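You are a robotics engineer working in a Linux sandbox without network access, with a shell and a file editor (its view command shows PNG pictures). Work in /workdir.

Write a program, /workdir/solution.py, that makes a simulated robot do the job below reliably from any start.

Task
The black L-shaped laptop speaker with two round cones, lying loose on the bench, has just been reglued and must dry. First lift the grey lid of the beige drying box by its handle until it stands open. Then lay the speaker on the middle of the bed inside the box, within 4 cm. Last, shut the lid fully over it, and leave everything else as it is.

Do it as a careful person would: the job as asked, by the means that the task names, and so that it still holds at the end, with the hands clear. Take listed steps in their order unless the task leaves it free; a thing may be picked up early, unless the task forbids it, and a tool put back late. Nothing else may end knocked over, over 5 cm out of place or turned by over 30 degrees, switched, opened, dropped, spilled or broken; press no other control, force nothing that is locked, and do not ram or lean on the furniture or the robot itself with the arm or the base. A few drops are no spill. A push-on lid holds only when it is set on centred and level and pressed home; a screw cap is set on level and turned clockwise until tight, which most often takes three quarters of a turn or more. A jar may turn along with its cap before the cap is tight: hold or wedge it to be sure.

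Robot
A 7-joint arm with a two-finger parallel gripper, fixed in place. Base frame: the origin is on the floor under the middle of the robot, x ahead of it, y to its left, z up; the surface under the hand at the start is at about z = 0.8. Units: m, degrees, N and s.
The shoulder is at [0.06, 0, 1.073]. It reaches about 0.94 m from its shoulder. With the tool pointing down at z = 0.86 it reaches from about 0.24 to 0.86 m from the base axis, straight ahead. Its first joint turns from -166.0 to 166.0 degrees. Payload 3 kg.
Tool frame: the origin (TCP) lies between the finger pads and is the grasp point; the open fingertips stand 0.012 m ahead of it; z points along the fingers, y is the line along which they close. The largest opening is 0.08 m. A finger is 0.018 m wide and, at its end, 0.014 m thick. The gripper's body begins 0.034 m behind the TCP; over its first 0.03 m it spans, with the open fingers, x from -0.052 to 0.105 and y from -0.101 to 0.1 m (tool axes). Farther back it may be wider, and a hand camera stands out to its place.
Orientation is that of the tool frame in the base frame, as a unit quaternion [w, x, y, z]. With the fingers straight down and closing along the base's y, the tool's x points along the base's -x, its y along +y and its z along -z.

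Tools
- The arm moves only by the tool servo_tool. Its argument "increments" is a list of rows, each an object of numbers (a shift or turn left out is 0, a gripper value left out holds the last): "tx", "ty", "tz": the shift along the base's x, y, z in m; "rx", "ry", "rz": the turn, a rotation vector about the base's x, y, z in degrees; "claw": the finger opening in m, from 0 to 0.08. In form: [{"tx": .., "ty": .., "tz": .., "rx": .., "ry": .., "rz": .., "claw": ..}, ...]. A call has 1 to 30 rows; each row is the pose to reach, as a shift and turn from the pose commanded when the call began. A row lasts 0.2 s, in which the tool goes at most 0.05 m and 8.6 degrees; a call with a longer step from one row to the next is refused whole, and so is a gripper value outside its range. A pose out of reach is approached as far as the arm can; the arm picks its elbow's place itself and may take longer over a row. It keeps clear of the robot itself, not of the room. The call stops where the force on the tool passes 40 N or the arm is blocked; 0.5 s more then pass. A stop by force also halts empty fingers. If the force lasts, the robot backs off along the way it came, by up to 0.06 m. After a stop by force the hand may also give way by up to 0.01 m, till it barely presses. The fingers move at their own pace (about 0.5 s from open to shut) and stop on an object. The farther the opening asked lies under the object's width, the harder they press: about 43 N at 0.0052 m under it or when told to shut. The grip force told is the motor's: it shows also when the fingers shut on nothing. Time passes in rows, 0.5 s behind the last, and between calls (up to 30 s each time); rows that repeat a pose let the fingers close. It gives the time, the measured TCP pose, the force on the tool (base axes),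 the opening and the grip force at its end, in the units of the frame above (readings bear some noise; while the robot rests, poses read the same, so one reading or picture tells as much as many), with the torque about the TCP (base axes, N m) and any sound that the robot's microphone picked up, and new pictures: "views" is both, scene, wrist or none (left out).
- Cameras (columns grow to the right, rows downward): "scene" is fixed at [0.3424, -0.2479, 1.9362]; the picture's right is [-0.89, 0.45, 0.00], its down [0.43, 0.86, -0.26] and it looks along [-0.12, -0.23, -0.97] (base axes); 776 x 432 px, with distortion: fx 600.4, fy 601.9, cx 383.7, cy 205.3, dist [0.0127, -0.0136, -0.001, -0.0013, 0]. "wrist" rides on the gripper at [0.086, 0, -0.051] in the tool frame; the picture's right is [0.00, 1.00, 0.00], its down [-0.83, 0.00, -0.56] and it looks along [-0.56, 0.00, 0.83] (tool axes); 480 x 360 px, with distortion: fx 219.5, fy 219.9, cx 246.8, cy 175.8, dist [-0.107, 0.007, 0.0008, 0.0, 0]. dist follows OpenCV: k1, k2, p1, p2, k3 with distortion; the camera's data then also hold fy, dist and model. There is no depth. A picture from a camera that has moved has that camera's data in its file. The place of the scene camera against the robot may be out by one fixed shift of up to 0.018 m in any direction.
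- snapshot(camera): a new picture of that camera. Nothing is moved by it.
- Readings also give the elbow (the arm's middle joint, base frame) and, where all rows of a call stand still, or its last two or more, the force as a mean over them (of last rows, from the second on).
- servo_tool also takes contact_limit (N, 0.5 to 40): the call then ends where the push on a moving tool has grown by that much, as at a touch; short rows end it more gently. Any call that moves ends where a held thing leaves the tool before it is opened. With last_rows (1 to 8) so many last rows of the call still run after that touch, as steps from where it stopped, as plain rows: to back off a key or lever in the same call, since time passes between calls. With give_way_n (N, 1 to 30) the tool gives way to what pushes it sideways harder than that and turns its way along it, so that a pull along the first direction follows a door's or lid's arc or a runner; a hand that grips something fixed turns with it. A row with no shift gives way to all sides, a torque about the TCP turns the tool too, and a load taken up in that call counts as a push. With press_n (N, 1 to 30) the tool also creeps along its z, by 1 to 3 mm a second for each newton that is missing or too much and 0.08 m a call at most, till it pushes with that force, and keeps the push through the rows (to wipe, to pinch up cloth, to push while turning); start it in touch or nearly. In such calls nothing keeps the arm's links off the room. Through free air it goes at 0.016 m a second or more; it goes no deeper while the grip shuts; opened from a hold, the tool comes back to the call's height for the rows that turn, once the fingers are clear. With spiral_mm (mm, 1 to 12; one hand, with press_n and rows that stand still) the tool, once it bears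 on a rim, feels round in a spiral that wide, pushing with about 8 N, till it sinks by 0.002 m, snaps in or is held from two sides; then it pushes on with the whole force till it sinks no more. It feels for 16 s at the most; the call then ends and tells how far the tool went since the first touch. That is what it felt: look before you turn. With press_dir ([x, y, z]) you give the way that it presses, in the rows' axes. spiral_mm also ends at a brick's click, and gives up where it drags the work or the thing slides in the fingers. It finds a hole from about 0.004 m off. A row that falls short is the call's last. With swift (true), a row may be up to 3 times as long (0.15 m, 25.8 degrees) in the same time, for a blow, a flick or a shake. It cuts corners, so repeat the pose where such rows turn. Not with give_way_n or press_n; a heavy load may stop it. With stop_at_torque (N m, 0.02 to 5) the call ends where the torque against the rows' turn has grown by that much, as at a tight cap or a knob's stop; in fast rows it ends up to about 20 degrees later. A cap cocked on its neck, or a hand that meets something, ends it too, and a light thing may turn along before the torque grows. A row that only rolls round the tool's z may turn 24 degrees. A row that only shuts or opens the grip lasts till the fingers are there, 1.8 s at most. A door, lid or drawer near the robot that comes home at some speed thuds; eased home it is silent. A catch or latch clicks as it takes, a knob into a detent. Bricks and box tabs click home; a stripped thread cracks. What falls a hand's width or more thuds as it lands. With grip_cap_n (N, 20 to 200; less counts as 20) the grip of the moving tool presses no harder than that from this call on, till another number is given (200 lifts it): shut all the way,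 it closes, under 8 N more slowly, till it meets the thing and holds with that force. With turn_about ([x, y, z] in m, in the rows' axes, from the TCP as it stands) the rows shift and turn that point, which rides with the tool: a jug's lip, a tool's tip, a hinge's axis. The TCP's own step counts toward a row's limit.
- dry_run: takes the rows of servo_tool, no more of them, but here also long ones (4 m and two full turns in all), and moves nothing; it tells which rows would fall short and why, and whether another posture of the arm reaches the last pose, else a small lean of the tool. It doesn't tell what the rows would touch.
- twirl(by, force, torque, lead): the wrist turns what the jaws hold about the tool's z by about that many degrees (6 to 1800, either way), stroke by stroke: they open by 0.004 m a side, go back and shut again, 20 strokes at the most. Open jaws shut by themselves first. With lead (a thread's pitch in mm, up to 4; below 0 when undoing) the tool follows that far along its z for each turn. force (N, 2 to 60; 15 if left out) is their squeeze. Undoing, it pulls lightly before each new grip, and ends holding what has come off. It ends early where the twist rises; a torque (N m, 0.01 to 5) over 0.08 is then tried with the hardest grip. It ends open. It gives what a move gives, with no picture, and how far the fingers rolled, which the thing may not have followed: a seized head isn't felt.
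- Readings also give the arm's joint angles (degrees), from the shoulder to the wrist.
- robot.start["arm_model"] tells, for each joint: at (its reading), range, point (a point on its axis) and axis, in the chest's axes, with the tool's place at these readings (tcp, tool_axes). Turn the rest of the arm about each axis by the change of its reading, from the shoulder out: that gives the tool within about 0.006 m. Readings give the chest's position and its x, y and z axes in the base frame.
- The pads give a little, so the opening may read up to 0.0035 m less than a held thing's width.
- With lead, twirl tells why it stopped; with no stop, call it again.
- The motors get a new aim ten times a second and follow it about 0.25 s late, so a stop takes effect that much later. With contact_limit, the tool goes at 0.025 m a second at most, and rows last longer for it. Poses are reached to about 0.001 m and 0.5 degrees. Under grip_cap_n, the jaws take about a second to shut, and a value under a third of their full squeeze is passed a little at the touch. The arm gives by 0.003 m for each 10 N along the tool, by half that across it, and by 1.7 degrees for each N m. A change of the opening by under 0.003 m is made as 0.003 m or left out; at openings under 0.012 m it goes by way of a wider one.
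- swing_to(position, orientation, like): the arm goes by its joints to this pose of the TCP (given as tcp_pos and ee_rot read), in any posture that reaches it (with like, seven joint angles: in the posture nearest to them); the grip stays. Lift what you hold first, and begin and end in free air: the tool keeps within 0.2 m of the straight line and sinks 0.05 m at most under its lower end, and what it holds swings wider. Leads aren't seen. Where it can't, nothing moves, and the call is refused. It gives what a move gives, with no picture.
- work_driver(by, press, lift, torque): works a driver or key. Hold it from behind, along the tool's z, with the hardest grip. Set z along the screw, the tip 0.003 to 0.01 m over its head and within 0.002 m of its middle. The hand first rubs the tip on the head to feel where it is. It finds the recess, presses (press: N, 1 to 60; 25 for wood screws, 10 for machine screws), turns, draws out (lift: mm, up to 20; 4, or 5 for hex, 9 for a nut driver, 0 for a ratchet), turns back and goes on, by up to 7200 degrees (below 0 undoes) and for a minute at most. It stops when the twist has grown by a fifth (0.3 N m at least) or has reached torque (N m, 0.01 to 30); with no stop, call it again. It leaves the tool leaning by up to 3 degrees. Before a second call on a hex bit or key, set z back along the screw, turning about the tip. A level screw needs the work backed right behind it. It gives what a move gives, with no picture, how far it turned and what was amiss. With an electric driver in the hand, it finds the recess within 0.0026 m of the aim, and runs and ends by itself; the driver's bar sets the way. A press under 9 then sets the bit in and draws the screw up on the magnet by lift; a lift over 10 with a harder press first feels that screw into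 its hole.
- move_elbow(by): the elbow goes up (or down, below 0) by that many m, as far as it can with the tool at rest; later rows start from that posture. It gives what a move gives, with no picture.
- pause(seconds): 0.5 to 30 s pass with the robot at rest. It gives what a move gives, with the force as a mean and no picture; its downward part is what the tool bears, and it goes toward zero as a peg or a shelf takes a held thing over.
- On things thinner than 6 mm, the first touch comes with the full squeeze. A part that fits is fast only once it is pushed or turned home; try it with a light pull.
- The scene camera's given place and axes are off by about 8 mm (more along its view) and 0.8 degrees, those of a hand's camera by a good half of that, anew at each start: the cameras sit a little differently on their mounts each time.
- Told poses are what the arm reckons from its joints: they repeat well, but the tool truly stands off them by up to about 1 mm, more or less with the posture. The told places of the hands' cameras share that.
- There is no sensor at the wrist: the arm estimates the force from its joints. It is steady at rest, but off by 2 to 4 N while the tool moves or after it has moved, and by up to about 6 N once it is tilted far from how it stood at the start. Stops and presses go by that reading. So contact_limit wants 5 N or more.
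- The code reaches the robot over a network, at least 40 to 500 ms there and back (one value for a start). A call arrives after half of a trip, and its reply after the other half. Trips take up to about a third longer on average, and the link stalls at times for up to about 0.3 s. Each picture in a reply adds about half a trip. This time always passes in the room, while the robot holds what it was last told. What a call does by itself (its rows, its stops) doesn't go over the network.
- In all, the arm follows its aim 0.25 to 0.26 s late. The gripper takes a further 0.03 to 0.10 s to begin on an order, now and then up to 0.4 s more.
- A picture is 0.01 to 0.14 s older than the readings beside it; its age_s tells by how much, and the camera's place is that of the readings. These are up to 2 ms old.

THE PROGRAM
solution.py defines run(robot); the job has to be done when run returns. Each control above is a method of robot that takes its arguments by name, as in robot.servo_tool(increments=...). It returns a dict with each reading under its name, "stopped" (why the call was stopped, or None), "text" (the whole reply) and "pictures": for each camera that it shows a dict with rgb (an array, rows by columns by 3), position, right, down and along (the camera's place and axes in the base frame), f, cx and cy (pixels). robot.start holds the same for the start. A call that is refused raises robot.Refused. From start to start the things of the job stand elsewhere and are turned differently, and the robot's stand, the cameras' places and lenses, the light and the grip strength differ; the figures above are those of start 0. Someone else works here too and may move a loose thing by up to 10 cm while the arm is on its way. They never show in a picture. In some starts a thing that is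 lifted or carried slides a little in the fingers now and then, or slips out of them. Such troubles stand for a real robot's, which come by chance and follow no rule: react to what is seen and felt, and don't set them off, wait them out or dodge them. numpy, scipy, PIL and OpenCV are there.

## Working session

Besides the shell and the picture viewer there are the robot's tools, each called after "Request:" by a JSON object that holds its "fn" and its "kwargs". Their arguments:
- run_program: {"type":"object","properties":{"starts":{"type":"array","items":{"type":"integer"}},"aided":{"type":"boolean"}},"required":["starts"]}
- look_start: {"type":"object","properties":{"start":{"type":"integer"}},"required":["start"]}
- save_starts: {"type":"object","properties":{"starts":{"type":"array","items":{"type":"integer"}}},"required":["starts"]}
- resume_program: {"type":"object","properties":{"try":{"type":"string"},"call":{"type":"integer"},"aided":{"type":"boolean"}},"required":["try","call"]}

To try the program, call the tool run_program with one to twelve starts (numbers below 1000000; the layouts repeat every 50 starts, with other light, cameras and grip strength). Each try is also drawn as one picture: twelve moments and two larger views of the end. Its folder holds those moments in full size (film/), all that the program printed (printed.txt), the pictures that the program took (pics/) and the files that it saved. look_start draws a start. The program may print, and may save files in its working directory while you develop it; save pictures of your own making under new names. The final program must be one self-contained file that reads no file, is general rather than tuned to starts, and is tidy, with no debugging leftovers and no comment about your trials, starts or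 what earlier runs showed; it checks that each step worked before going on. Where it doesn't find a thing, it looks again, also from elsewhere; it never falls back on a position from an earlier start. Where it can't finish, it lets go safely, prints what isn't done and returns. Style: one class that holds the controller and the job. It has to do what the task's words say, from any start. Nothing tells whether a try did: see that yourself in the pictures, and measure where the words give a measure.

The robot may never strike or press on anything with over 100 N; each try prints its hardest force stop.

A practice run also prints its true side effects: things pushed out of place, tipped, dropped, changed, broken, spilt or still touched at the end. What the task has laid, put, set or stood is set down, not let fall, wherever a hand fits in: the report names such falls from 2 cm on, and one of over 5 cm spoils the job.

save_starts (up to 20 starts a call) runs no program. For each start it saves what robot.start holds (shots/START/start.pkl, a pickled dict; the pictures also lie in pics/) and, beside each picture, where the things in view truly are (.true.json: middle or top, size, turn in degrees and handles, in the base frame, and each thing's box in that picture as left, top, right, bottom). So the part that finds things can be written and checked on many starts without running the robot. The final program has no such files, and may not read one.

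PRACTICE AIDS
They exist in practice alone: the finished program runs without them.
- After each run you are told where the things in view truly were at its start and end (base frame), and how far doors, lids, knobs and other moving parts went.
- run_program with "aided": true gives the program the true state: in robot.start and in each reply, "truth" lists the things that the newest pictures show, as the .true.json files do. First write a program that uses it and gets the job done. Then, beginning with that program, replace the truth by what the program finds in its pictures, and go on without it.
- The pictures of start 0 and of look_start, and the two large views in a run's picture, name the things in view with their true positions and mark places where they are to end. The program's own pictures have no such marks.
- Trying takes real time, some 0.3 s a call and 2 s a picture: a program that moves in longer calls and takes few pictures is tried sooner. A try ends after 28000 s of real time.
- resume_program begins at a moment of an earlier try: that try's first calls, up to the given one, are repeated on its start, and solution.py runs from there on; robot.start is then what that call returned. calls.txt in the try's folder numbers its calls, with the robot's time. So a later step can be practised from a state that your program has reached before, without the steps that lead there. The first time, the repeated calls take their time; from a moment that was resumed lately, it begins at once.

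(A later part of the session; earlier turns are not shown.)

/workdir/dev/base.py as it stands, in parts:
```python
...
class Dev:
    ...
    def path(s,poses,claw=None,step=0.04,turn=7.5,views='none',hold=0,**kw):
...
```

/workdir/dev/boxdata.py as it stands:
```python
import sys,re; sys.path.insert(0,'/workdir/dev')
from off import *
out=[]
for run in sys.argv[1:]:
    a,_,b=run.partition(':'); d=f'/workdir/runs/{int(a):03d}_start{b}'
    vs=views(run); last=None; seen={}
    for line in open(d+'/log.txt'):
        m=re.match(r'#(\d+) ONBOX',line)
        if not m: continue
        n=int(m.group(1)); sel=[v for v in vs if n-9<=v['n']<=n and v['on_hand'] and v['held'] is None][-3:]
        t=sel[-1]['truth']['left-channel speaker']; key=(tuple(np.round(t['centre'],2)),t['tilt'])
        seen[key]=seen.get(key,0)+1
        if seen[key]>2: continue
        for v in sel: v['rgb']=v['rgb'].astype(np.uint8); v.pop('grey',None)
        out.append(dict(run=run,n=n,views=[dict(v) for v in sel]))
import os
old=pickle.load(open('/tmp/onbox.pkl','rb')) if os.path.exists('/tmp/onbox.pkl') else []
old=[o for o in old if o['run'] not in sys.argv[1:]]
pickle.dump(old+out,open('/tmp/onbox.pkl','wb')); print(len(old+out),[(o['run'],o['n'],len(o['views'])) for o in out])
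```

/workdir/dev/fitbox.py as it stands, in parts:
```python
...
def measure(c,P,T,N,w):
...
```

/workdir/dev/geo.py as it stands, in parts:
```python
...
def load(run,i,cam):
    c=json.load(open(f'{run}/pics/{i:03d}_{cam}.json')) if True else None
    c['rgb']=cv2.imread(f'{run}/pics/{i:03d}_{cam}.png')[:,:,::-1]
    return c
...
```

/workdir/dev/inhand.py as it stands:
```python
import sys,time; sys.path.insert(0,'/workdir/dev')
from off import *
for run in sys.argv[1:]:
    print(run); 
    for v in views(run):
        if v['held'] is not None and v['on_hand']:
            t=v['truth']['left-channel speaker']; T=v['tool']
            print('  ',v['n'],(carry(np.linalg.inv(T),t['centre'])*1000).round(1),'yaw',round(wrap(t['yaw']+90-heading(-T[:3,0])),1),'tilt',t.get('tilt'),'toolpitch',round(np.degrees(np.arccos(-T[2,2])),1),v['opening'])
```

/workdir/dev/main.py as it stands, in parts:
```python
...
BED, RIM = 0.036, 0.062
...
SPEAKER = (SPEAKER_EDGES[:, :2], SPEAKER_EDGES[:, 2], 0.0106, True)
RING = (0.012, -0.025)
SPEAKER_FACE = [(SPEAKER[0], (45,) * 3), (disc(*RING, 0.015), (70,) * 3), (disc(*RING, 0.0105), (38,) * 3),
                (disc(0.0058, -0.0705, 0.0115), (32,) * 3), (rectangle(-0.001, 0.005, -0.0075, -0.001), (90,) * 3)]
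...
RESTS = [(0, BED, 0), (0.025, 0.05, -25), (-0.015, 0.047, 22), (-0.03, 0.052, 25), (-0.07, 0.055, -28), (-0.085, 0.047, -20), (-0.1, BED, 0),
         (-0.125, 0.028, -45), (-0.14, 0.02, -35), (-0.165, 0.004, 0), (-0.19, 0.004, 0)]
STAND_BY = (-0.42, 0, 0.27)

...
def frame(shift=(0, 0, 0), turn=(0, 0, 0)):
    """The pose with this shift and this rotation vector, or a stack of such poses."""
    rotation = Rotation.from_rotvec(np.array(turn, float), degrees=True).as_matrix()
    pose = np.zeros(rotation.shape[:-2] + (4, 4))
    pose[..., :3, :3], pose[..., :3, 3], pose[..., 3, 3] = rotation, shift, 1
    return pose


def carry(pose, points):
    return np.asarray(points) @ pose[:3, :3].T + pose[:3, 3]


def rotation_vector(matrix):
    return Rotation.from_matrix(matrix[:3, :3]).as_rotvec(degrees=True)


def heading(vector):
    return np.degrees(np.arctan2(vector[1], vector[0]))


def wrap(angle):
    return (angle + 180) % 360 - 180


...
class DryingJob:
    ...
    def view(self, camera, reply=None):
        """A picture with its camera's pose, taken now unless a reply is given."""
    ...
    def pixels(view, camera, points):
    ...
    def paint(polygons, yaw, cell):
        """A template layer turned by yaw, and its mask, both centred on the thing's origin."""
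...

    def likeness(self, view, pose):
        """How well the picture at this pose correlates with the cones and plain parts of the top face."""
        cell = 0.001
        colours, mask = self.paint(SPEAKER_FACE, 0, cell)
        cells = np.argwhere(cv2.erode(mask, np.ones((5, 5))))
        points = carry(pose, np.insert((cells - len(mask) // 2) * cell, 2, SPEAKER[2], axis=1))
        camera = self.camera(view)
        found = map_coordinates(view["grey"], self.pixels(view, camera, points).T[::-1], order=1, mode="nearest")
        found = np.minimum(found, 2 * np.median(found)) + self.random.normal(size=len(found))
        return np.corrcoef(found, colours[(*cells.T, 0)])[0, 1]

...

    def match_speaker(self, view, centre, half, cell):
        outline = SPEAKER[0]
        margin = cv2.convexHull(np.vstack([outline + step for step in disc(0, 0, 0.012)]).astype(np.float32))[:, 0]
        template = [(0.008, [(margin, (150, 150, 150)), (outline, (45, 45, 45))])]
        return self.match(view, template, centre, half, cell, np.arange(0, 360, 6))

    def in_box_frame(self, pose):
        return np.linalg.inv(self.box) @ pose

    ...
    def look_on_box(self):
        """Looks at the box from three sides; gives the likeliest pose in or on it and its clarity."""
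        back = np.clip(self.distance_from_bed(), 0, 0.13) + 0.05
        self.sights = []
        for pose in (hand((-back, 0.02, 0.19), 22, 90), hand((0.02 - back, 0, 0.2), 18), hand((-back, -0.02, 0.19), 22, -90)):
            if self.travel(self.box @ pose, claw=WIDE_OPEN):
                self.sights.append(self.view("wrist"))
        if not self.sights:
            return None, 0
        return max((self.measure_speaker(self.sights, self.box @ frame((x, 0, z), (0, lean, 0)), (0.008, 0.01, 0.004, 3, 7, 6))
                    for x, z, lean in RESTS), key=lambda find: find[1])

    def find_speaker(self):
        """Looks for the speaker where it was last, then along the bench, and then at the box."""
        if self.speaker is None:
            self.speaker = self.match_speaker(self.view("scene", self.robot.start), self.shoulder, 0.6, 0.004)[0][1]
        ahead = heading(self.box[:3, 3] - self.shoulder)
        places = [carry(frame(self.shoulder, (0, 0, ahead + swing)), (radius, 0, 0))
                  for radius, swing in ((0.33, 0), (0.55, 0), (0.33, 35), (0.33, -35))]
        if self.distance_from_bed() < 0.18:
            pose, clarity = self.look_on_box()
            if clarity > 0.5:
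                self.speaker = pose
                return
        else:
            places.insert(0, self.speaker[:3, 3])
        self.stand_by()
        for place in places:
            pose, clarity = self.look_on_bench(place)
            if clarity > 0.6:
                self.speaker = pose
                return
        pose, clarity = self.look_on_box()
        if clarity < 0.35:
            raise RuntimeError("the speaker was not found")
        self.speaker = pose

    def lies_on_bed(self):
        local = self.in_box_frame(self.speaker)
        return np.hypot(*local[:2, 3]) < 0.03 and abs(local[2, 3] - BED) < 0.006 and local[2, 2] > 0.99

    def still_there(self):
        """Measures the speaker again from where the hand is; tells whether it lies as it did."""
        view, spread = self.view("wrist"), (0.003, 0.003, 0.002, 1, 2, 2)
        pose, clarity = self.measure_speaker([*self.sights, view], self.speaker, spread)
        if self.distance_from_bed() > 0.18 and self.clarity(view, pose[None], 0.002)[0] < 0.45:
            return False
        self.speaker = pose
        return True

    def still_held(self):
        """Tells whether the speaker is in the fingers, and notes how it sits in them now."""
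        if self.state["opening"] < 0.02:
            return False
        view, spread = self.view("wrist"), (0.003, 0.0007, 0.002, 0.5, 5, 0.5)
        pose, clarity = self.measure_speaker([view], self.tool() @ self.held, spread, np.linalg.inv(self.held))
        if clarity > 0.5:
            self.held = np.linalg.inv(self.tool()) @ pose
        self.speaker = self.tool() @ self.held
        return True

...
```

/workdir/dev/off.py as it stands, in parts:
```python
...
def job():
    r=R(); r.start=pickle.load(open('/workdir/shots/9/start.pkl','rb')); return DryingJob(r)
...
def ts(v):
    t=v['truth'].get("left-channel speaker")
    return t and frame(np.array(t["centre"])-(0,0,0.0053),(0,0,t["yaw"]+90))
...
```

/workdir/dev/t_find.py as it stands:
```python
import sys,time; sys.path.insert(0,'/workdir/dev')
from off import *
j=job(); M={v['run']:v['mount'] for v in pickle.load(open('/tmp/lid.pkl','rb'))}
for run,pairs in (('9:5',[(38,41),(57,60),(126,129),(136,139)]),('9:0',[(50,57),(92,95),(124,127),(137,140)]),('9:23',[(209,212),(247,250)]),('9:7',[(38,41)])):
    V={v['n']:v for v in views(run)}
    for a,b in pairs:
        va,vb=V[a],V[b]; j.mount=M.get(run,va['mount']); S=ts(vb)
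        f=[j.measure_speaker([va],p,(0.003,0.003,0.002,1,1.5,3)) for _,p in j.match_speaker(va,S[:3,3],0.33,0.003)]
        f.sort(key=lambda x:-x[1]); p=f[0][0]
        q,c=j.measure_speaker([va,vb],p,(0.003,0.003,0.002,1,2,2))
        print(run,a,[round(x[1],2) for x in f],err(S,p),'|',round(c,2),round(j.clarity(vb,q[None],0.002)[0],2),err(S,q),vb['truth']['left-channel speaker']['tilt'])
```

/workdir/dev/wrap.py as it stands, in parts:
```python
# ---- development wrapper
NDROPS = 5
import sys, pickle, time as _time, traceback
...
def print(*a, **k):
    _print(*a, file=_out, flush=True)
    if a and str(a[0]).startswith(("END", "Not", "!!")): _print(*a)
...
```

```bash
cd /workdir && python - <<'E'
s=open('dev/main.py').read()
def rep(a,b):
    global s
    assert s.count(a)==1,a
    s=s.replace(a,b)
i=s.index("    def likeness("); k=s.index("    def match_speaker(")
s=s[:i]+'''    def likeness(self, view, poses, reach):
        """For each pose, how well the picture there correlates with the speaker's top face."""
        cell = 0.001
        colours, mask = self.paint(SPEAKER_FACE, 0, cell)
        shades = cv2.GaussianBlur(colours[..., 0] - 45 * mask, (0, 0), 0.4 * reach / cell)
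        cells = np.argwhere(cv2.erode(mask, np.ones((7, 7))))
        cells = cells[np.all(cells % np.where(np.abs(shades[(*cells.T,)]) > 2, 2, 4)[:, None] == 0, axis=1)]
        points = np.insert((cells - len(mask) // 2) * cell, 2, SPEAKER[2], axis=1)
        camera = self.camera(view)
        spots = self.pixels(view, camera, points @ poses[:, :3, :3].swapaxes(1, 2) + poses[:, None, :3, 3])
        blur = 0.4 * reach * view["focal"][0] / np.linalg.norm(poses[0, :3, 3] - camera[:3, 3])
        found = cv2.remap(cv2.GaussianBlur(view["grey"], (0, 0), blur), spots.astype(np.float32), None, cv2.INTER_LINEAR)
        found = np.minimum(found, 2 * np.median(found, axis=1, keepdims=True))
        expected = shades[(*cells.T,)] - shades[(*cells.T,)].mean()
        return found @ expected / len(expected) / expected.std() / (found.std(axis=1) + 1)

    def measure_speaker(self, views, pose, spread, measures, pivot=np.eye(4)):
        """Seeks the pose that measures best, by shifts and turns in the pivot's axes of about spread."""
        best = np.zeros((1, 6))
        for shrink, reach in ((1, 0.004), (0.4, 0.003), (0.2, 0.002), (0.1, 0.0015), (0.05, 0.001)):
            drawn = best[self.random.integers(len(best), size=800)]
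            drawn = np.vstack([best, drawn + shrink * self.random.normal(size=drawn.shape)])
            poses = pose @ pivot @ frame(*np.hsplit(drawn * spread, 2)) @ np.linalg.inv(pivot)
            scores = np.mean([measure(view, poses, reach) for view in views for measure in measures], axis=0)
            order = np.argsort(0.01 / len(measures) * np.sum(drawn ** 2, axis=1) - scores)
            best = drawn[order[:20]]
        return poses[order[0]], scores[order[0]]

'''+s[k:]
open('dev/main.py','w').write(s)
E
sed -i 's/n-9<=v\[.n.\]<=n and/n-9<=v["n"]<=n and (np.linalg.inv(v["box"] if v["box"] is not None else np.eye(4))@v["tool"])[0,3]>-0.19 and abs((np.linalg.inv(v["box"])@v["tool"])[2,3]-0.195)<0.008 and/' dev/boxdata.py; python dev/boxdata.py 12:9 12:7 12:23 >/dev/null
cat > dev/t_box.py <<'E'
import sys,time; sys.path.insert(0,'/workdir/dev')
from off import *
import main
j=job(); D=pickle.load(open('/tmp/onbox.pkl','rb'))
RS=[(0,BED,0),(-0.017,0.048,23),(-0.096,BED,0),(-0.16,0.003,0),(0.025,0.05,-25),(-0.07,0.052,-28),(-0.135,0.022,-40)]
for o in D:
    if sys.argv[1:] and o['run'].split(':')[0] not in sys.argv[1:]: continue
    vs=[dict(v,rgb=v['rgb'].astype(np.float32),grey=v['rgb'].astype(np.float32).mean(2)) for v in o['views']]
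    j.mount=vs[-1]['mount']; j.box=vs[-1]['box']; t=vs[-1]['truth']['left-channel speaker']; t0=time.time()
    R=[]
    for x,z,lean in RS:
        p,c=j.measure_speaker(vs,j.box@frame((x,0,z),(0,lean,0)),(0.008,0.008,0.003,2,5,7),(j.clarity,j.likeness),frame((*RING,SPEAKER[2])))
        e=np.linalg.norm(carry(p,(0,0,0.0053))-t['centre'])
        R.append((e,c,[j.likeness(v,p[None],0.001)[0] for v in vs],p))
    good=[r for r in R if r[0]<0.006]; bad=[r for r in R if r[0]>0.012]
    f=lambda r:f"e{r[0]*1000:.0f} s{r[1]:.2f} l{np.round(r[2],2)} {rotation_vector(j.in_box_frame(r[3])).round()}"
    k=lambda r:r[1]
    print(o['run'],o['n'],j.in_box_frame(ts(vs[-1]))[0,3].round(3),t['tilt'],round(wrap(t['yaw']+90-heading(j.box[:3,0]))),'| good',f(max(good,key=k)) if good else None,'| bad',f(max(bad,key=k)),'%.1fs'%(time.time()-t0))
E
python dev/t_box.py
```

```text
12:9 86 -0.006 0 1 | good e1 s0.56 l[0.46 0.56] [ 0. -0.  1.] | bad e40 s0.21 l[0.33 0.27] [  1. -23.  -3.] 4.1s
12:9 126 -0.02 25 -12 | good e5 s0.30 l[0.32 0.46] [ -0.  24. -16.] | bad e54 s0.21 l[0.31 0.26] [  0. -23.  -1.] 4.1s
12:9 148 -0.02 25 -12 | good e2 s0.41 l[0.37 0.71 0.52] [  2.  23. -15.] | bad e80 s0.22 l[0.02 0.3  0.13] [-3.  5. -4.] 6.3s
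12:7 81 -0.152 3 -3 | good e0 s0.74 l[0.51 0.6  0.64] [ 1.  1. -2.] | bad e65 s0.28 l[0.09 0.26 0.12] [-0. -0. -3.] 6.6s
12:7 121 -0.153 3 -2 | good e1 s0.75 l[0.49 0.65] [ 2. -0. -1.] | bad e136 s0.28 l[0.45 0.33] [-2. 23. -2.] 4.1s
12:7 170 -0.093 0 0 | good e1 s0.52 l[0.53 0.69 0.66] [-0. -0. -0.] | bad e125 s0.25 l[0.39 0.34 0.36] [  1. -23.  -4.] 6.1s
12:7 192 -0.093 0 0 | good e0 s0.50 l[0.52 0.7  0.61] [ 0. -1. -0.] | bad e125 s0.27 l[0.39 0.35 0.38] [  1. -21.  -5.] 6.1s
12:7 260 -0.013 22 0 | good e3 s0.51 l[0.56 0.68] [ 1. 20. -1.] | bad e43 s0.24 l[0.34 0.34] [  0. -22.  -3.] 4.0s
12:7 281 -0.013 22 0 | good e2 s0.54 l[0.59 0.67] [ 4. 22.  3.] | bad e43 s0.24 l[0.33 0.33] [ -0. -26.  -3.] 4.1s
12:7 323 -0.104 0 -12 | good e1 s0.54 l[0.46 0.65 0.65] [  0.  -1. -12.] | bad e133 s0.25 l[0.39 0.26 0.33] [ -0. -16.  -4.] 6.2s
12:7 345 -0.104 0 -12 | good e2 s0.54 l[0.47 0.64 0.64] [  0.  -1. -11.] | bad e134 s0.27 l[0.38 0.31 0.37] [  0. -18.  -3.] 6.2s
12:7 368 0.001 0 1 | good e1 s0.61 l[0.55] [ 1. -1.  1.] | bad e129 s0.31 l[0.43] [ -1. -33.  -5.] 2.0s
12:23 80 -0.093 0 2 | good e0 s0.52 l[0.58 0.67] [-1. -1.  1.] | bad e69 s0.28 l[0.39 0.38] [-3. 25. -6.] 4.1s
12:23 101 -0.093 0 2 | good e0 s0.50 l[0.49 0.62] [-1.  2.  1.] | bad e122 s0.26 l[0.29 0.36] [ -1. -16.  -5.] 4.2s
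12:23 141 -0.016 22 -11 | good e1 s0.38 l[0.42 0.61] [  2.  21. -13.] | bad e48 s0.22 l[0.27 0.33] [  1. -18.  -3.] 4.2s
12:23 162 -0.016 22 -11 | good e1 s0.38 l[0.47 0.53] [  3.  20. -11.] | bad e47 s0.21 l[0.28 0.34] [  1. -24.  -4.] 4.2s
12:23 252 -0.015 22 -11 | good e5 s0.35 l[0.33 0.48] [  2.  19. -15.] | bad e44 s0.21 l[0.24 0.38] [  1. -27.  -4.] 4.2s
12:23 273 -0.015 22 -11 | good e3 s0.33 l[0.39 0.51] [  1.  22. -15.] | bad e44 s0.21 l[0.25 0.34] [  1. -22.  -4.] 4.2s
12:23 402 -0.014 0 -12 | good e1 s0.43 l[0.52 0.43] [  0.  -1. -12.] | bad e47 s0.21 l[0.26 0.33] [  1. -21.  -4.] 4.3s
12:23 423 -0.014 0 -12 | good e1 s0.43 l[0.51 0.45] [  0.  -1. -11.] | bad e50 s0.23 l[0.26 0.36] [  1. -22.  -4.] 4.0s
```

```bash
cd /workdir && python - <<'E'
s=open('dev/main.py').read()
def rep(a,b):
    global s
    assert s.count(a)==1,a
    s=s.replace(a,b)
rep('''    def measure_speaker(self, views, pose, spread, measures, pivot=np.eye(4)):
        """Seeks the pose that measures best, by shifts and turns in the pivot's axes of about spread."""
''','''    def measure_speaker(self, views, pose, spread):
        """Seeks the speaker within about spread of a pose; gives the best pose and its score.

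        Lying free it is turned about its ring; held, it is turned about the fingers and in their axes.
        """
        if self.held is None:
            pivot, measures = frame((*RING, SPEAKER[2])), (self.clarity, self.likeness)
        else:
            pivot, measures = np.linalg.inv(self.held), (self.clarity,)
''')
rep(", spread, np.linalg.inv(self.held))",", spread)")
i=s.index("RESTS = "); k=s.index("STAND_BY =")
s=s[:i]+'''RESTS = [(0, BED, 0), (-0.017, 0.048, 23), (-0.096, BED, 0), (-0.16, 0.003, 0),
         (0.025, 0.05, -25), (-0.07, 0.052, -28), (-0.135, 0.022, -40), (-0.185, 0.003, 0)]
'''+s[k:]
rep('''        return max((self.measure_speaker(self.sights, self.box @ frame((x, 0, z), (0, lean, 0)), (0.008, 0.01, 0.004, 3, 7, 6))
                    for x, z, lean in RESTS), key=lambda find: find[1])
''','''        finds = []
        for x, z, lean in RESTS:
            start = self.box @ frame((x, 0, z), (0, lean, 0))
            finds.append(self.measure_speaker(self.sights, start, (0.008, 0.008, 0.003, 2, 5, 7)))
            if finds[-1][1] > 0.52:
                break
        return max(finds, key=lambda find: find[1])
''')
rep('''            if clarity > 0.5:
                self.speaker = pose''','''            if clarity > 0.33:
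                self.speaker = pose''')
rep("if clarity > 0.6:","if clarity > 0.45:")
rep("if clarity < 0.35:","if clarity < 0.28:")
rep("np.hypot(*local[:2, 3]) < 0.03 ","np.hypot(*local[:2, 3]) < 0.035 ")
open('dev/main.py','w').write(s)
w=open('dev/wrap.py').read()
w=w.replace("NDROPS = 5","NDROPS = 4")
open('dev/wrap.py','w').write(w)
E
sed -i 's/,(j.clarity,j.likeness),frame((\*RING,SPEAKER\[2\])))/)/; s/^RS=.*/RS=RESTS/' dev/t_box.py; python dev/t_find.py | sed 's/np.float64//g'; python dev/inhand.py 10:0 10:2 10:7 10:19 10:23; cat dev/main.py dev/wrap.py > solution.py
```

```text
9:5 38 [(0.77), (0.29), (0.1)] [ 1.4 -1.3  0. ] [-0.3 -0.3  0.2] | 0.76 0.9 [ 1.3 -1.2 -0.4] [-0.4 -0.8  0.2] 0
9:5 57 [(0.79), (0.16), (0.08)] [ 1.5 -2.2 -0.3] [-0.2 -0.   0.6] | 0.75 0.9 [ 1.3 -2.1  0.4] [-0.4 -0.3  0.7] 0
9:5 126 [(0.75), (0.15), (-0.03)] [ 1.5 -2.6 -0.3] [ 0.6  0.6 -0.7] | 0.68 0.77 [ 2.4 -2.2 -1.2] [ 1.   1.4 -0.7] 3
9:5 136 [(0.74), (0.12), (0.04)] [ 2.1 -2.3 -1.5] [ 0.9  0.2 -0. ] | 0.68 0.75 [ 1.8 -2.5 -1.1] [1.4 1.  0.4] 3
9:0 50 [(0.78), (0.11), (0.07)] [ 0.4 -1.   0.4] [0.2 0.1 0.5] | 0.72 0.89 [ 0.4 -0.9  0.3] [-0.3 -0.4  0.7] 0
9:0 92 [(0.65), (0.12), (0.1)] [ 0.7 -0.5 -1.1] [ 0.7 -0.8 -0.5] | 0.65 0.89 [ 0.6 -0.5 -0.3] [ 2.  -1.1 -0.3] 4
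9:0 124 [(0.58), (0.16), (0.1)] [ 0.2 -1.2 -0.3] [ 0.3 -0.6  0.9] | 0.61 0.78 [ 0.1 -0.9 -0.1] [ 0.2 -1.2  0.8] 2
9:0 137 [(0.71), (0.12), (0.12)] [ 1.1 -0.5 -0.7] [ 1.3 -0.8 -0.3] | 0.7 0.91 [ 1.2 -0.4 -0.4] [ 2.5 -2.7  0.1] 4
9:23 209 [(0.66), (0.16), (0.02)] [ 0.1  0.1 -0.6] [ 0.9  0.2 -0. ] | 0.68 0.93 [ 0.1  0.6 -0.2] [ 2.6 -1.3  0.3] 4
9:23 247 [(0.68), (0.19), (0.01)] [ 1.   0.8 -1.5] [ 0.5 -0.3 -0.1] | 0.68 0.92 [ 0.8  0.7 -0.6] [ 2.2 -1.5  0.3] 4
9:7 38 [(0.8), (0.23), (-0.03)] [0.  0.8 0.2] [ 0.3  0.1 -0. ] | 0.76 0.9 [0.1 0.5 0.5] [ 0.1 -0.2  0.1] 0
10:0
   47 [ 69.7 -10.1  20.8] yaw 92.9 tilt 0 toolpitch 10.0 0.0271
   64 [-23.4 -14.7   7.6] yaw 6.2 tilt 0 toolpitch nan 0.0375
   80 [-22.6 -14.1  14.3] yaw 6.6 tilt 0 toolpitch 13.3 0.0373
   83 [-22.8 -14.5  14. ] yaw 6.8 tilt 1 toolpitch 12.4 0.0373
   86 [-28.3 -14.5  19.7] yaw 5.8 tilt 7 toolpitch 14.0 0.0368
10:2
   48 [-21.2 -14.4   2.1] yaw 5.7 tilt 0 toolpitch 19.8 0.0374
   64 [-21.2 -15.2  17. ] yaw 6.6 tilt 0 toolpitch 17.7 0.0372
   67 [-20.2 -14.4  17. ] yaw 6.4 tilt 0 toolpitch 17.6 0.0372
   70 [-20.6 -14.9  16.2] yaw 6.4 tilt 1 toolpitch 18.8 0.0372
10:7
   48 [-23.  -14.8   4.3] yaw 7.0 tilt 0 toolpitch 10.1 0.0374
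   66 [-21.8 -14.4  17. ] yaw 6.1 tilt 0 toolpitch 18.2 0.0372
   69 [-21.4 -14.7  16.7] yaw 6.2 tilt 2 toolpitch 17.0 0.0372
   72 [-22.  -14.6  17. ] yaw 6.1 tilt 4 toolpitch 22.8 0.0372
10:19
   86 [-23.3 -14.5   7.7] yaw 6.0 tilt 0 toolpitch 1.3 0.0374
   103 [-22.6 -13.7  11.1] yaw 6.8 tilt 0 toolpitch 6.3 0.0374
   120 [-22.4 -13.7  10.6] yaw 5.8 tilt 2 toolpitch 7.5 0.0374
   123 [-22.9 -13.8  10.7] yaw 5.7 tilt 0 toolpitch 5.5 0.0374
   126 [-23.1 -13.9   9.8] yaw 6.1 tilt 1 toolpitch 5.6 0.0374
10:23
   48 [-21.5 -14.2   2.1] yaw 5.3 tilt 0 toolpitch 20.2 0.0374
   66 [-21.4 -14.8  17.5] yaw 6.1 tilt 0 toolpitch 18.0 0.0373
   69 [-21.1 -15.1  16.8] yaw 6.0 tilt 0 toolpitch 18.1 0.0373
   72 [-21.5 -14.5  17.6] yaw 6.9 tilt 4 toolpitch 21.8 0.0373/workdir/dev/inhand.py:8: RuntimeWarning: invalid value encountered in arccos
  print('  ',v['n'],(carry(np.linalg.inv(T),t['centre'])*1000).round(1),'yaw',round(wrap(t['yaw']+90-heading(-T[:3,0])),1),'tilt',t.get('tilt'),'toolpitch',round(np.degrees(np.arccos(-T[2,2])),1),v['opening'])
```

Request:
{"fn": "run_program", "kwargs": {"starts": [9,23,5,12], "aided": true}}

```text
start 9: the program ran to its end; ended at 492 s after 273 calls; force stops 0; side effects: none; picture: runs/013_start9/film.png
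truly, at the start (base frame, m): glue drying box lid middle [0.878, 0.12, 0.866], turned to -0.0 degrees (shut 0.0, open 100.0); left-channel speaker middle [0.302, 0.243, 0.805], turned -83.0 degrees; glue drying box bed top [0.88, 0.12, 0.836], turned -90.0 degrees
truly, at the end (base frame, m): glue drying box lid middle [0.878, 0.12, 0.866], turned to -0.0 degrees (shut 0.0, open 100.0); glue drying box bed top [0.88, 0.12, 0.836], turned -90.0 degrees; bottom cover middle [0.601, 0.15, 0.802], turned -88.0 degrees; fault note middle [0.61, 0.27, 0.802], turned -82.0 degrees; screw tray middle [0.55, -0.155, 0.804], turned -90.0 degrees; right-hand laptop fan middle [0.37, -0.171, 0.804], turned -90.0 degrees; right-hand fan wheel middle [0.37, -0.17, 0.804], turned to -0.0 degrees (shut 0.0, open 360.0); index card middle [0.54, 0.415, 0.801], turned 0.0 degrees; rubber stamp middle [0.645, 0.385, 0.833], turned -90.0 degrees; star driver middle [0.775, -0.095, 0.872], turned -90.0 degrees; glue drying box power key middle [0.795, 0.223, 0.836], slid to -0.0 (shut 0.0, open 0.002); battery link middle [0.574, -0.189, 0.804], turned -82.0 degrees; five point driver middle [0.775, -0.131, 0.872], turned -90.0 degrees
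truly, parts that move: glue drying box lid turns from 0 (shut) to 100 (open) degrees: -0 at the start, -0 to 98.1 on the way, -0 at the end; right-hand fan wheel turns from 0 (shut) to 360 (open) degrees: -0 at the start, -0 to -0 on the way, -0 at the end; glue drying box power key slides from 0 (shut) to 2 (open) mm: -0 at the start, -0 to -0 on the way, -0 at the end; desk lamp switch slides from 0 (shut) to 2 (open) mm: -0 at the start, -0 to -0 on the way, -0 at the end; laptop lid turns from 0 (shut) to 125 (open) degrees: -0 at the start, -0 to -0 on the way, -0 at the end
END t 491.8 calls 273

start 23: the program ran to its end; ended at 431 s after 255 calls; force stops 0; side effects: none; picture: runs/013_start23/film.png
truly, at the start (base frame, m): glue drying box lid middle [0.17, -0.878, 0.866], turned to -0.0 degrees (shut 0.0, open 100.0); left-channel speaker middle [0.019, -0.295, 0.805], turned 113.0 degrees; glue drying box bed top [0.17, -0.88, 0.836], turned 180.0 degrees; battery link middle [-0.139, -0.574, 0.804], turned -172.0 degrees; screw tray middle [-0.105, -0.55, 0.804], turned -180.0 degrees; flat driver middle [-0.154, -0.776, 0.872], turned -180.0 degrees; right-hand fan wheel middle [-0.12, -0.37, 0.804], turned to -0.0 degrees (shut 0.0, open 360.0); right-hand laptop fan middle [-0.121, -0.37, 0.804], turned -180.0 degrees; cross driver middle [-0.117, -0.776, 0.872], turned 180.0 degrees; five point driver middle [-0.081, -0.775, 0.872], turned -180.0 degrees; star driver middle [-0.045, -0.775, 0.872], turned -180.0 degrees; port board middle [-0.242, -0.682, 0.817], turned 180.0 degrees; driver block middle [-0.1, -0.775, 0.821], turned -180.0 degrees; laptop middle [-0.4, -0.613, 0.813], turned 180.0 degrees
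truly, at the end (base frame, m): glue drying box lid middle [0.17, -0.878, 0.866], turned to 0.0 degrees (shut 0.0, open 100.0); glue drying box bed top [0.17, -0.879, 0.836], turned -180.0 degrees; bottom cover middle [0.208, -0.602, 0.802], turned -178.0 degrees; fault note middle [0.328, -0.611, 0.802], turned -172.0 degrees; screw tray middle [-0.105, -0.55, 0.804], turned -180.0 degrees; right-hand laptop fan middle [-0.121, -0.37, 0.804], turned -180.0 degrees; right-hand fan wheel middle [-0.12, -0.37, 0.804], turned to -0.0 degrees (shut 0.0, open 360.0); index card middle [0.465, -0.54, 0.801], turned -90.0 degrees; rubber stamp middle [0.435, -0.645, 0.833], turned -180.0 degrees; star driver middle [-0.045, -0.775, 0.872], turned -180.0 degrees; glue drying box power key middle [0.273, -0.795, 0.836], slid to -0.0 (shut 0.0, open 0.002); battery link middle [-0.139, -0.574, 0.804], turned -172.0 degrees; five point driver middle [-0.081, -0.775, 0.872], turned -180.0 degrees
truly, parts that move: glue drying box lid turns from 0 (shut) to 100 (open) degrees: -0 at the start, -0 to 94.7 on the way, 0 at the end; right-hand fan wheel turns from 0 (shut) to 360 (open) degrees: -0 at the start, -0 to -0 on the way, -0 at the end; glue drying box power key slides from 0 (shut) to 2 (open) mm: -0 at the start, -0 to -0 on the way, -0 at the end; desk lamp switch slides from 0 (shut) to 2 (open) mm: -0 at the start, -0 to -0 on the way, -0 at the end
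END t 430.8 calls 255

start 5: the program ran to its end; ended at 447 s after 261 calls; force stops 0; side effects: none; picture: runs/013_start5/film.png
truly, at the start (base frame, m): glue drying box lid middle [0.878, 0.32, 0.866], turned to -0.0 degrees (shut 0.0, open 100.0); left-channel speaker middle [0.25, 0.281, 0.805], turned -101.0 degrees; glue drying box bed top [0.88, 0.32, 0.836], turned -90.0 degrees; right-hand fan wheel middle [0.37, 0.03, 0.804], turned to -0.0 degrees (shut 0.0, open 360.0); right-hand laptop fan middle [0.37, 0.029, 0.804], turned -90.0 degrees; battery link middle [0.574, 0.011, 0.804], turned -82.0 degrees; screw tray middle [0.55, 0.045, 0.804], turned -90.0 degrees; laptop middle [0.613, -0.25, 0.813], turned -90.0 degrees; port board middle [0.682, -0.092, 0.817], turned -90.0 degrees; flat driver middle [0.776, -0.004, 0.872], turned -90.0 degrees; cross driver middle [0.776, 0.033, 0.872], turned -90.0 degrees; logic board middle [0.669, -0.274, 0.814], turned -90.0 degrees; five point driver middle [0.775, 0.069, 0.872], turned -90.0 degrees; star driver middle [0.775, 0.105, 0.872], turned -90.0 degrees
truly, at the end (base frame, m): glue drying box lid middle [0.878, 0.32, 0.867], turned to 0.5 degrees (shut 0.0, open 100.0); glue drying box bed top [0.88, 0.32, 0.836], turned -90.0 degrees; bottom cover middle [0.601, 0.35, 0.802], turned -88.0 degrees; fault note middle [0.61, 0.47, 0.802], turned -82.0 degrees; screw tray middle [0.55, 0.045, 0.804], turned -90.0 degrees; right-hand laptop fan middle [0.37, 0.029, 0.804], turned -90.0 degrees; right-hand fan wheel middle [0.37, 0.03, 0.804], turned to -0.0 degrees (shut 0.0, open 360.0); index card middle [0.54, 0.615, 0.801], turned 0.0 degrees; rubber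 stamp middle [0.645, 0.585, 0.833], turned -90.0 degrees; star driver middle [0.775, 0.105, 0.872], turned -90.0 degrees; glue drying box power key middle [0.795, 0.423, 0.836], slid to -0.0 (shut 0.0, open 0.002); battery link middle [0.574, 0.011, 0.804], turned -82.0 degrees; five point driver middle [0.775, 0.069, 0.872], turned -90.0 degrees
truly, parts that move: glue drying box lid turns from 0 (shut) to 100 (open) degrees: -0 at the start, -0 to 98.1 on the way, 0.5 at the end; right-hand fan wheel turns from 0 (shut) to 360 (open) degrees: -0 at the start, -0 to -0 on the way, -0 at the end; glue drying box power key slides from 0 (shut) to 2 (open) mm: -0 at the start, -0 to -0 on the way, -0 at the end; desk lamp switch slides from 0 (shut) to 2 (open) mm: -0 at the start, -0 to -0 on the way, -0 at the end
END t 446.7 calls 261

start 12: the program ran to its end; ended at 529 s after 302 calls; force stops 0; side effects: none; picture: runs/013_start12/film.png
truly, at the start (base frame, m): glue drying box lid middle [0.493, -0.748, 0.866], turned to -0.0 degrees (shut 0.0, open 100.0); left-channel speaker middle [0.001, -0.392, 0.805], turned 20.0 degrees; bottom cover middle [0.319, -0.531, 0.802], turned -133.0 degrees; fault note middle [0.41, -0.453, 0.802], turned -127.0 degrees; right-hand laptop fan middle [-0.071, -0.594, 0.804], turned -135.0 degrees; right-hand fan wheel middle [-0.071, -0.594, 0.804], turned to -0.0 degrees (shut 0.0, open 360.0); screw tray middle [0.067, -0.711, 0.804], turned -135.0 degrees; battery link middle [0.06, -0.752, 0.804], turned -127.0 degrees; index card middle [0.463, -0.301, 0.801], turned -45.0 degrees
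truly, at the end (base frame, m): glue drying box lid middle [0.538, -0.793, 0.923], turned to 98.5 degrees (shut 0.0, open 100.0); left-channel speaker middle [0.297, -0.55, 0.807], turned -133.0 degrees; glue drying box bed top [0.495, -0.749, 0.836], turned -135.0 degrees; bottom cover middle [0.32, -0.531, 0.802], turned -133.0 degrees; fault note middle [0.41, -0.452, 0.802], turned -127.0 degrees; screw tray middle [0.067, -0.711, 0.804], turned -135.0 degrees; right-hand laptop fan middle [-0.071, -0.594, 0.804], turned -135.0 degrees; right-hand fan wheel middle [-0.071, -0.594, 0.804], turned to -0.0 degrees (shut 0.0, open 360.0); index card middle [0.463, -0.301, 0.801], turned -45.0 degrees; rubber stamp middle [0.516, -0.396, 0.833], turned -135.0 degrees; star driver middle [0.269, -0.827, 0.872], turned -135.0 degrees; glue drying box power key middle [0.508, -0.617, 0.836], slid to -0.0 (shut 0.0, open 0.002); battery link middle [0.06, -0.752, 0.804], turned -127.0 degrees; five point driver middle [0.244, -0.853, 0.872], turned -135.0 degrees
truly, parts that move: glue drying box lid turns from 0 (shut) to 100 (open) degrees: -0 at the start, -0 to 98.5 on the way, 98.5 at the end; right-hand fan wheel turns from 0 (shut) to 360 (open) degrees: -0 at the start, -0 to -0 on the way, -0 at the end; glue drying box power key slides from 0 (shut) to 2 (open) mm: -0 at the start, -0 to -0 on the way, -0 at the end; desk lamp switch slides from 0 (shut) to 2 (open) mm: -0 at the start, -0 to -0 on the way, -0 at the end
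Not done: laying the speaker on the bed, shutting the lid (the speaker would not come to lie on the bed).
END t 529.2 calls 302
```

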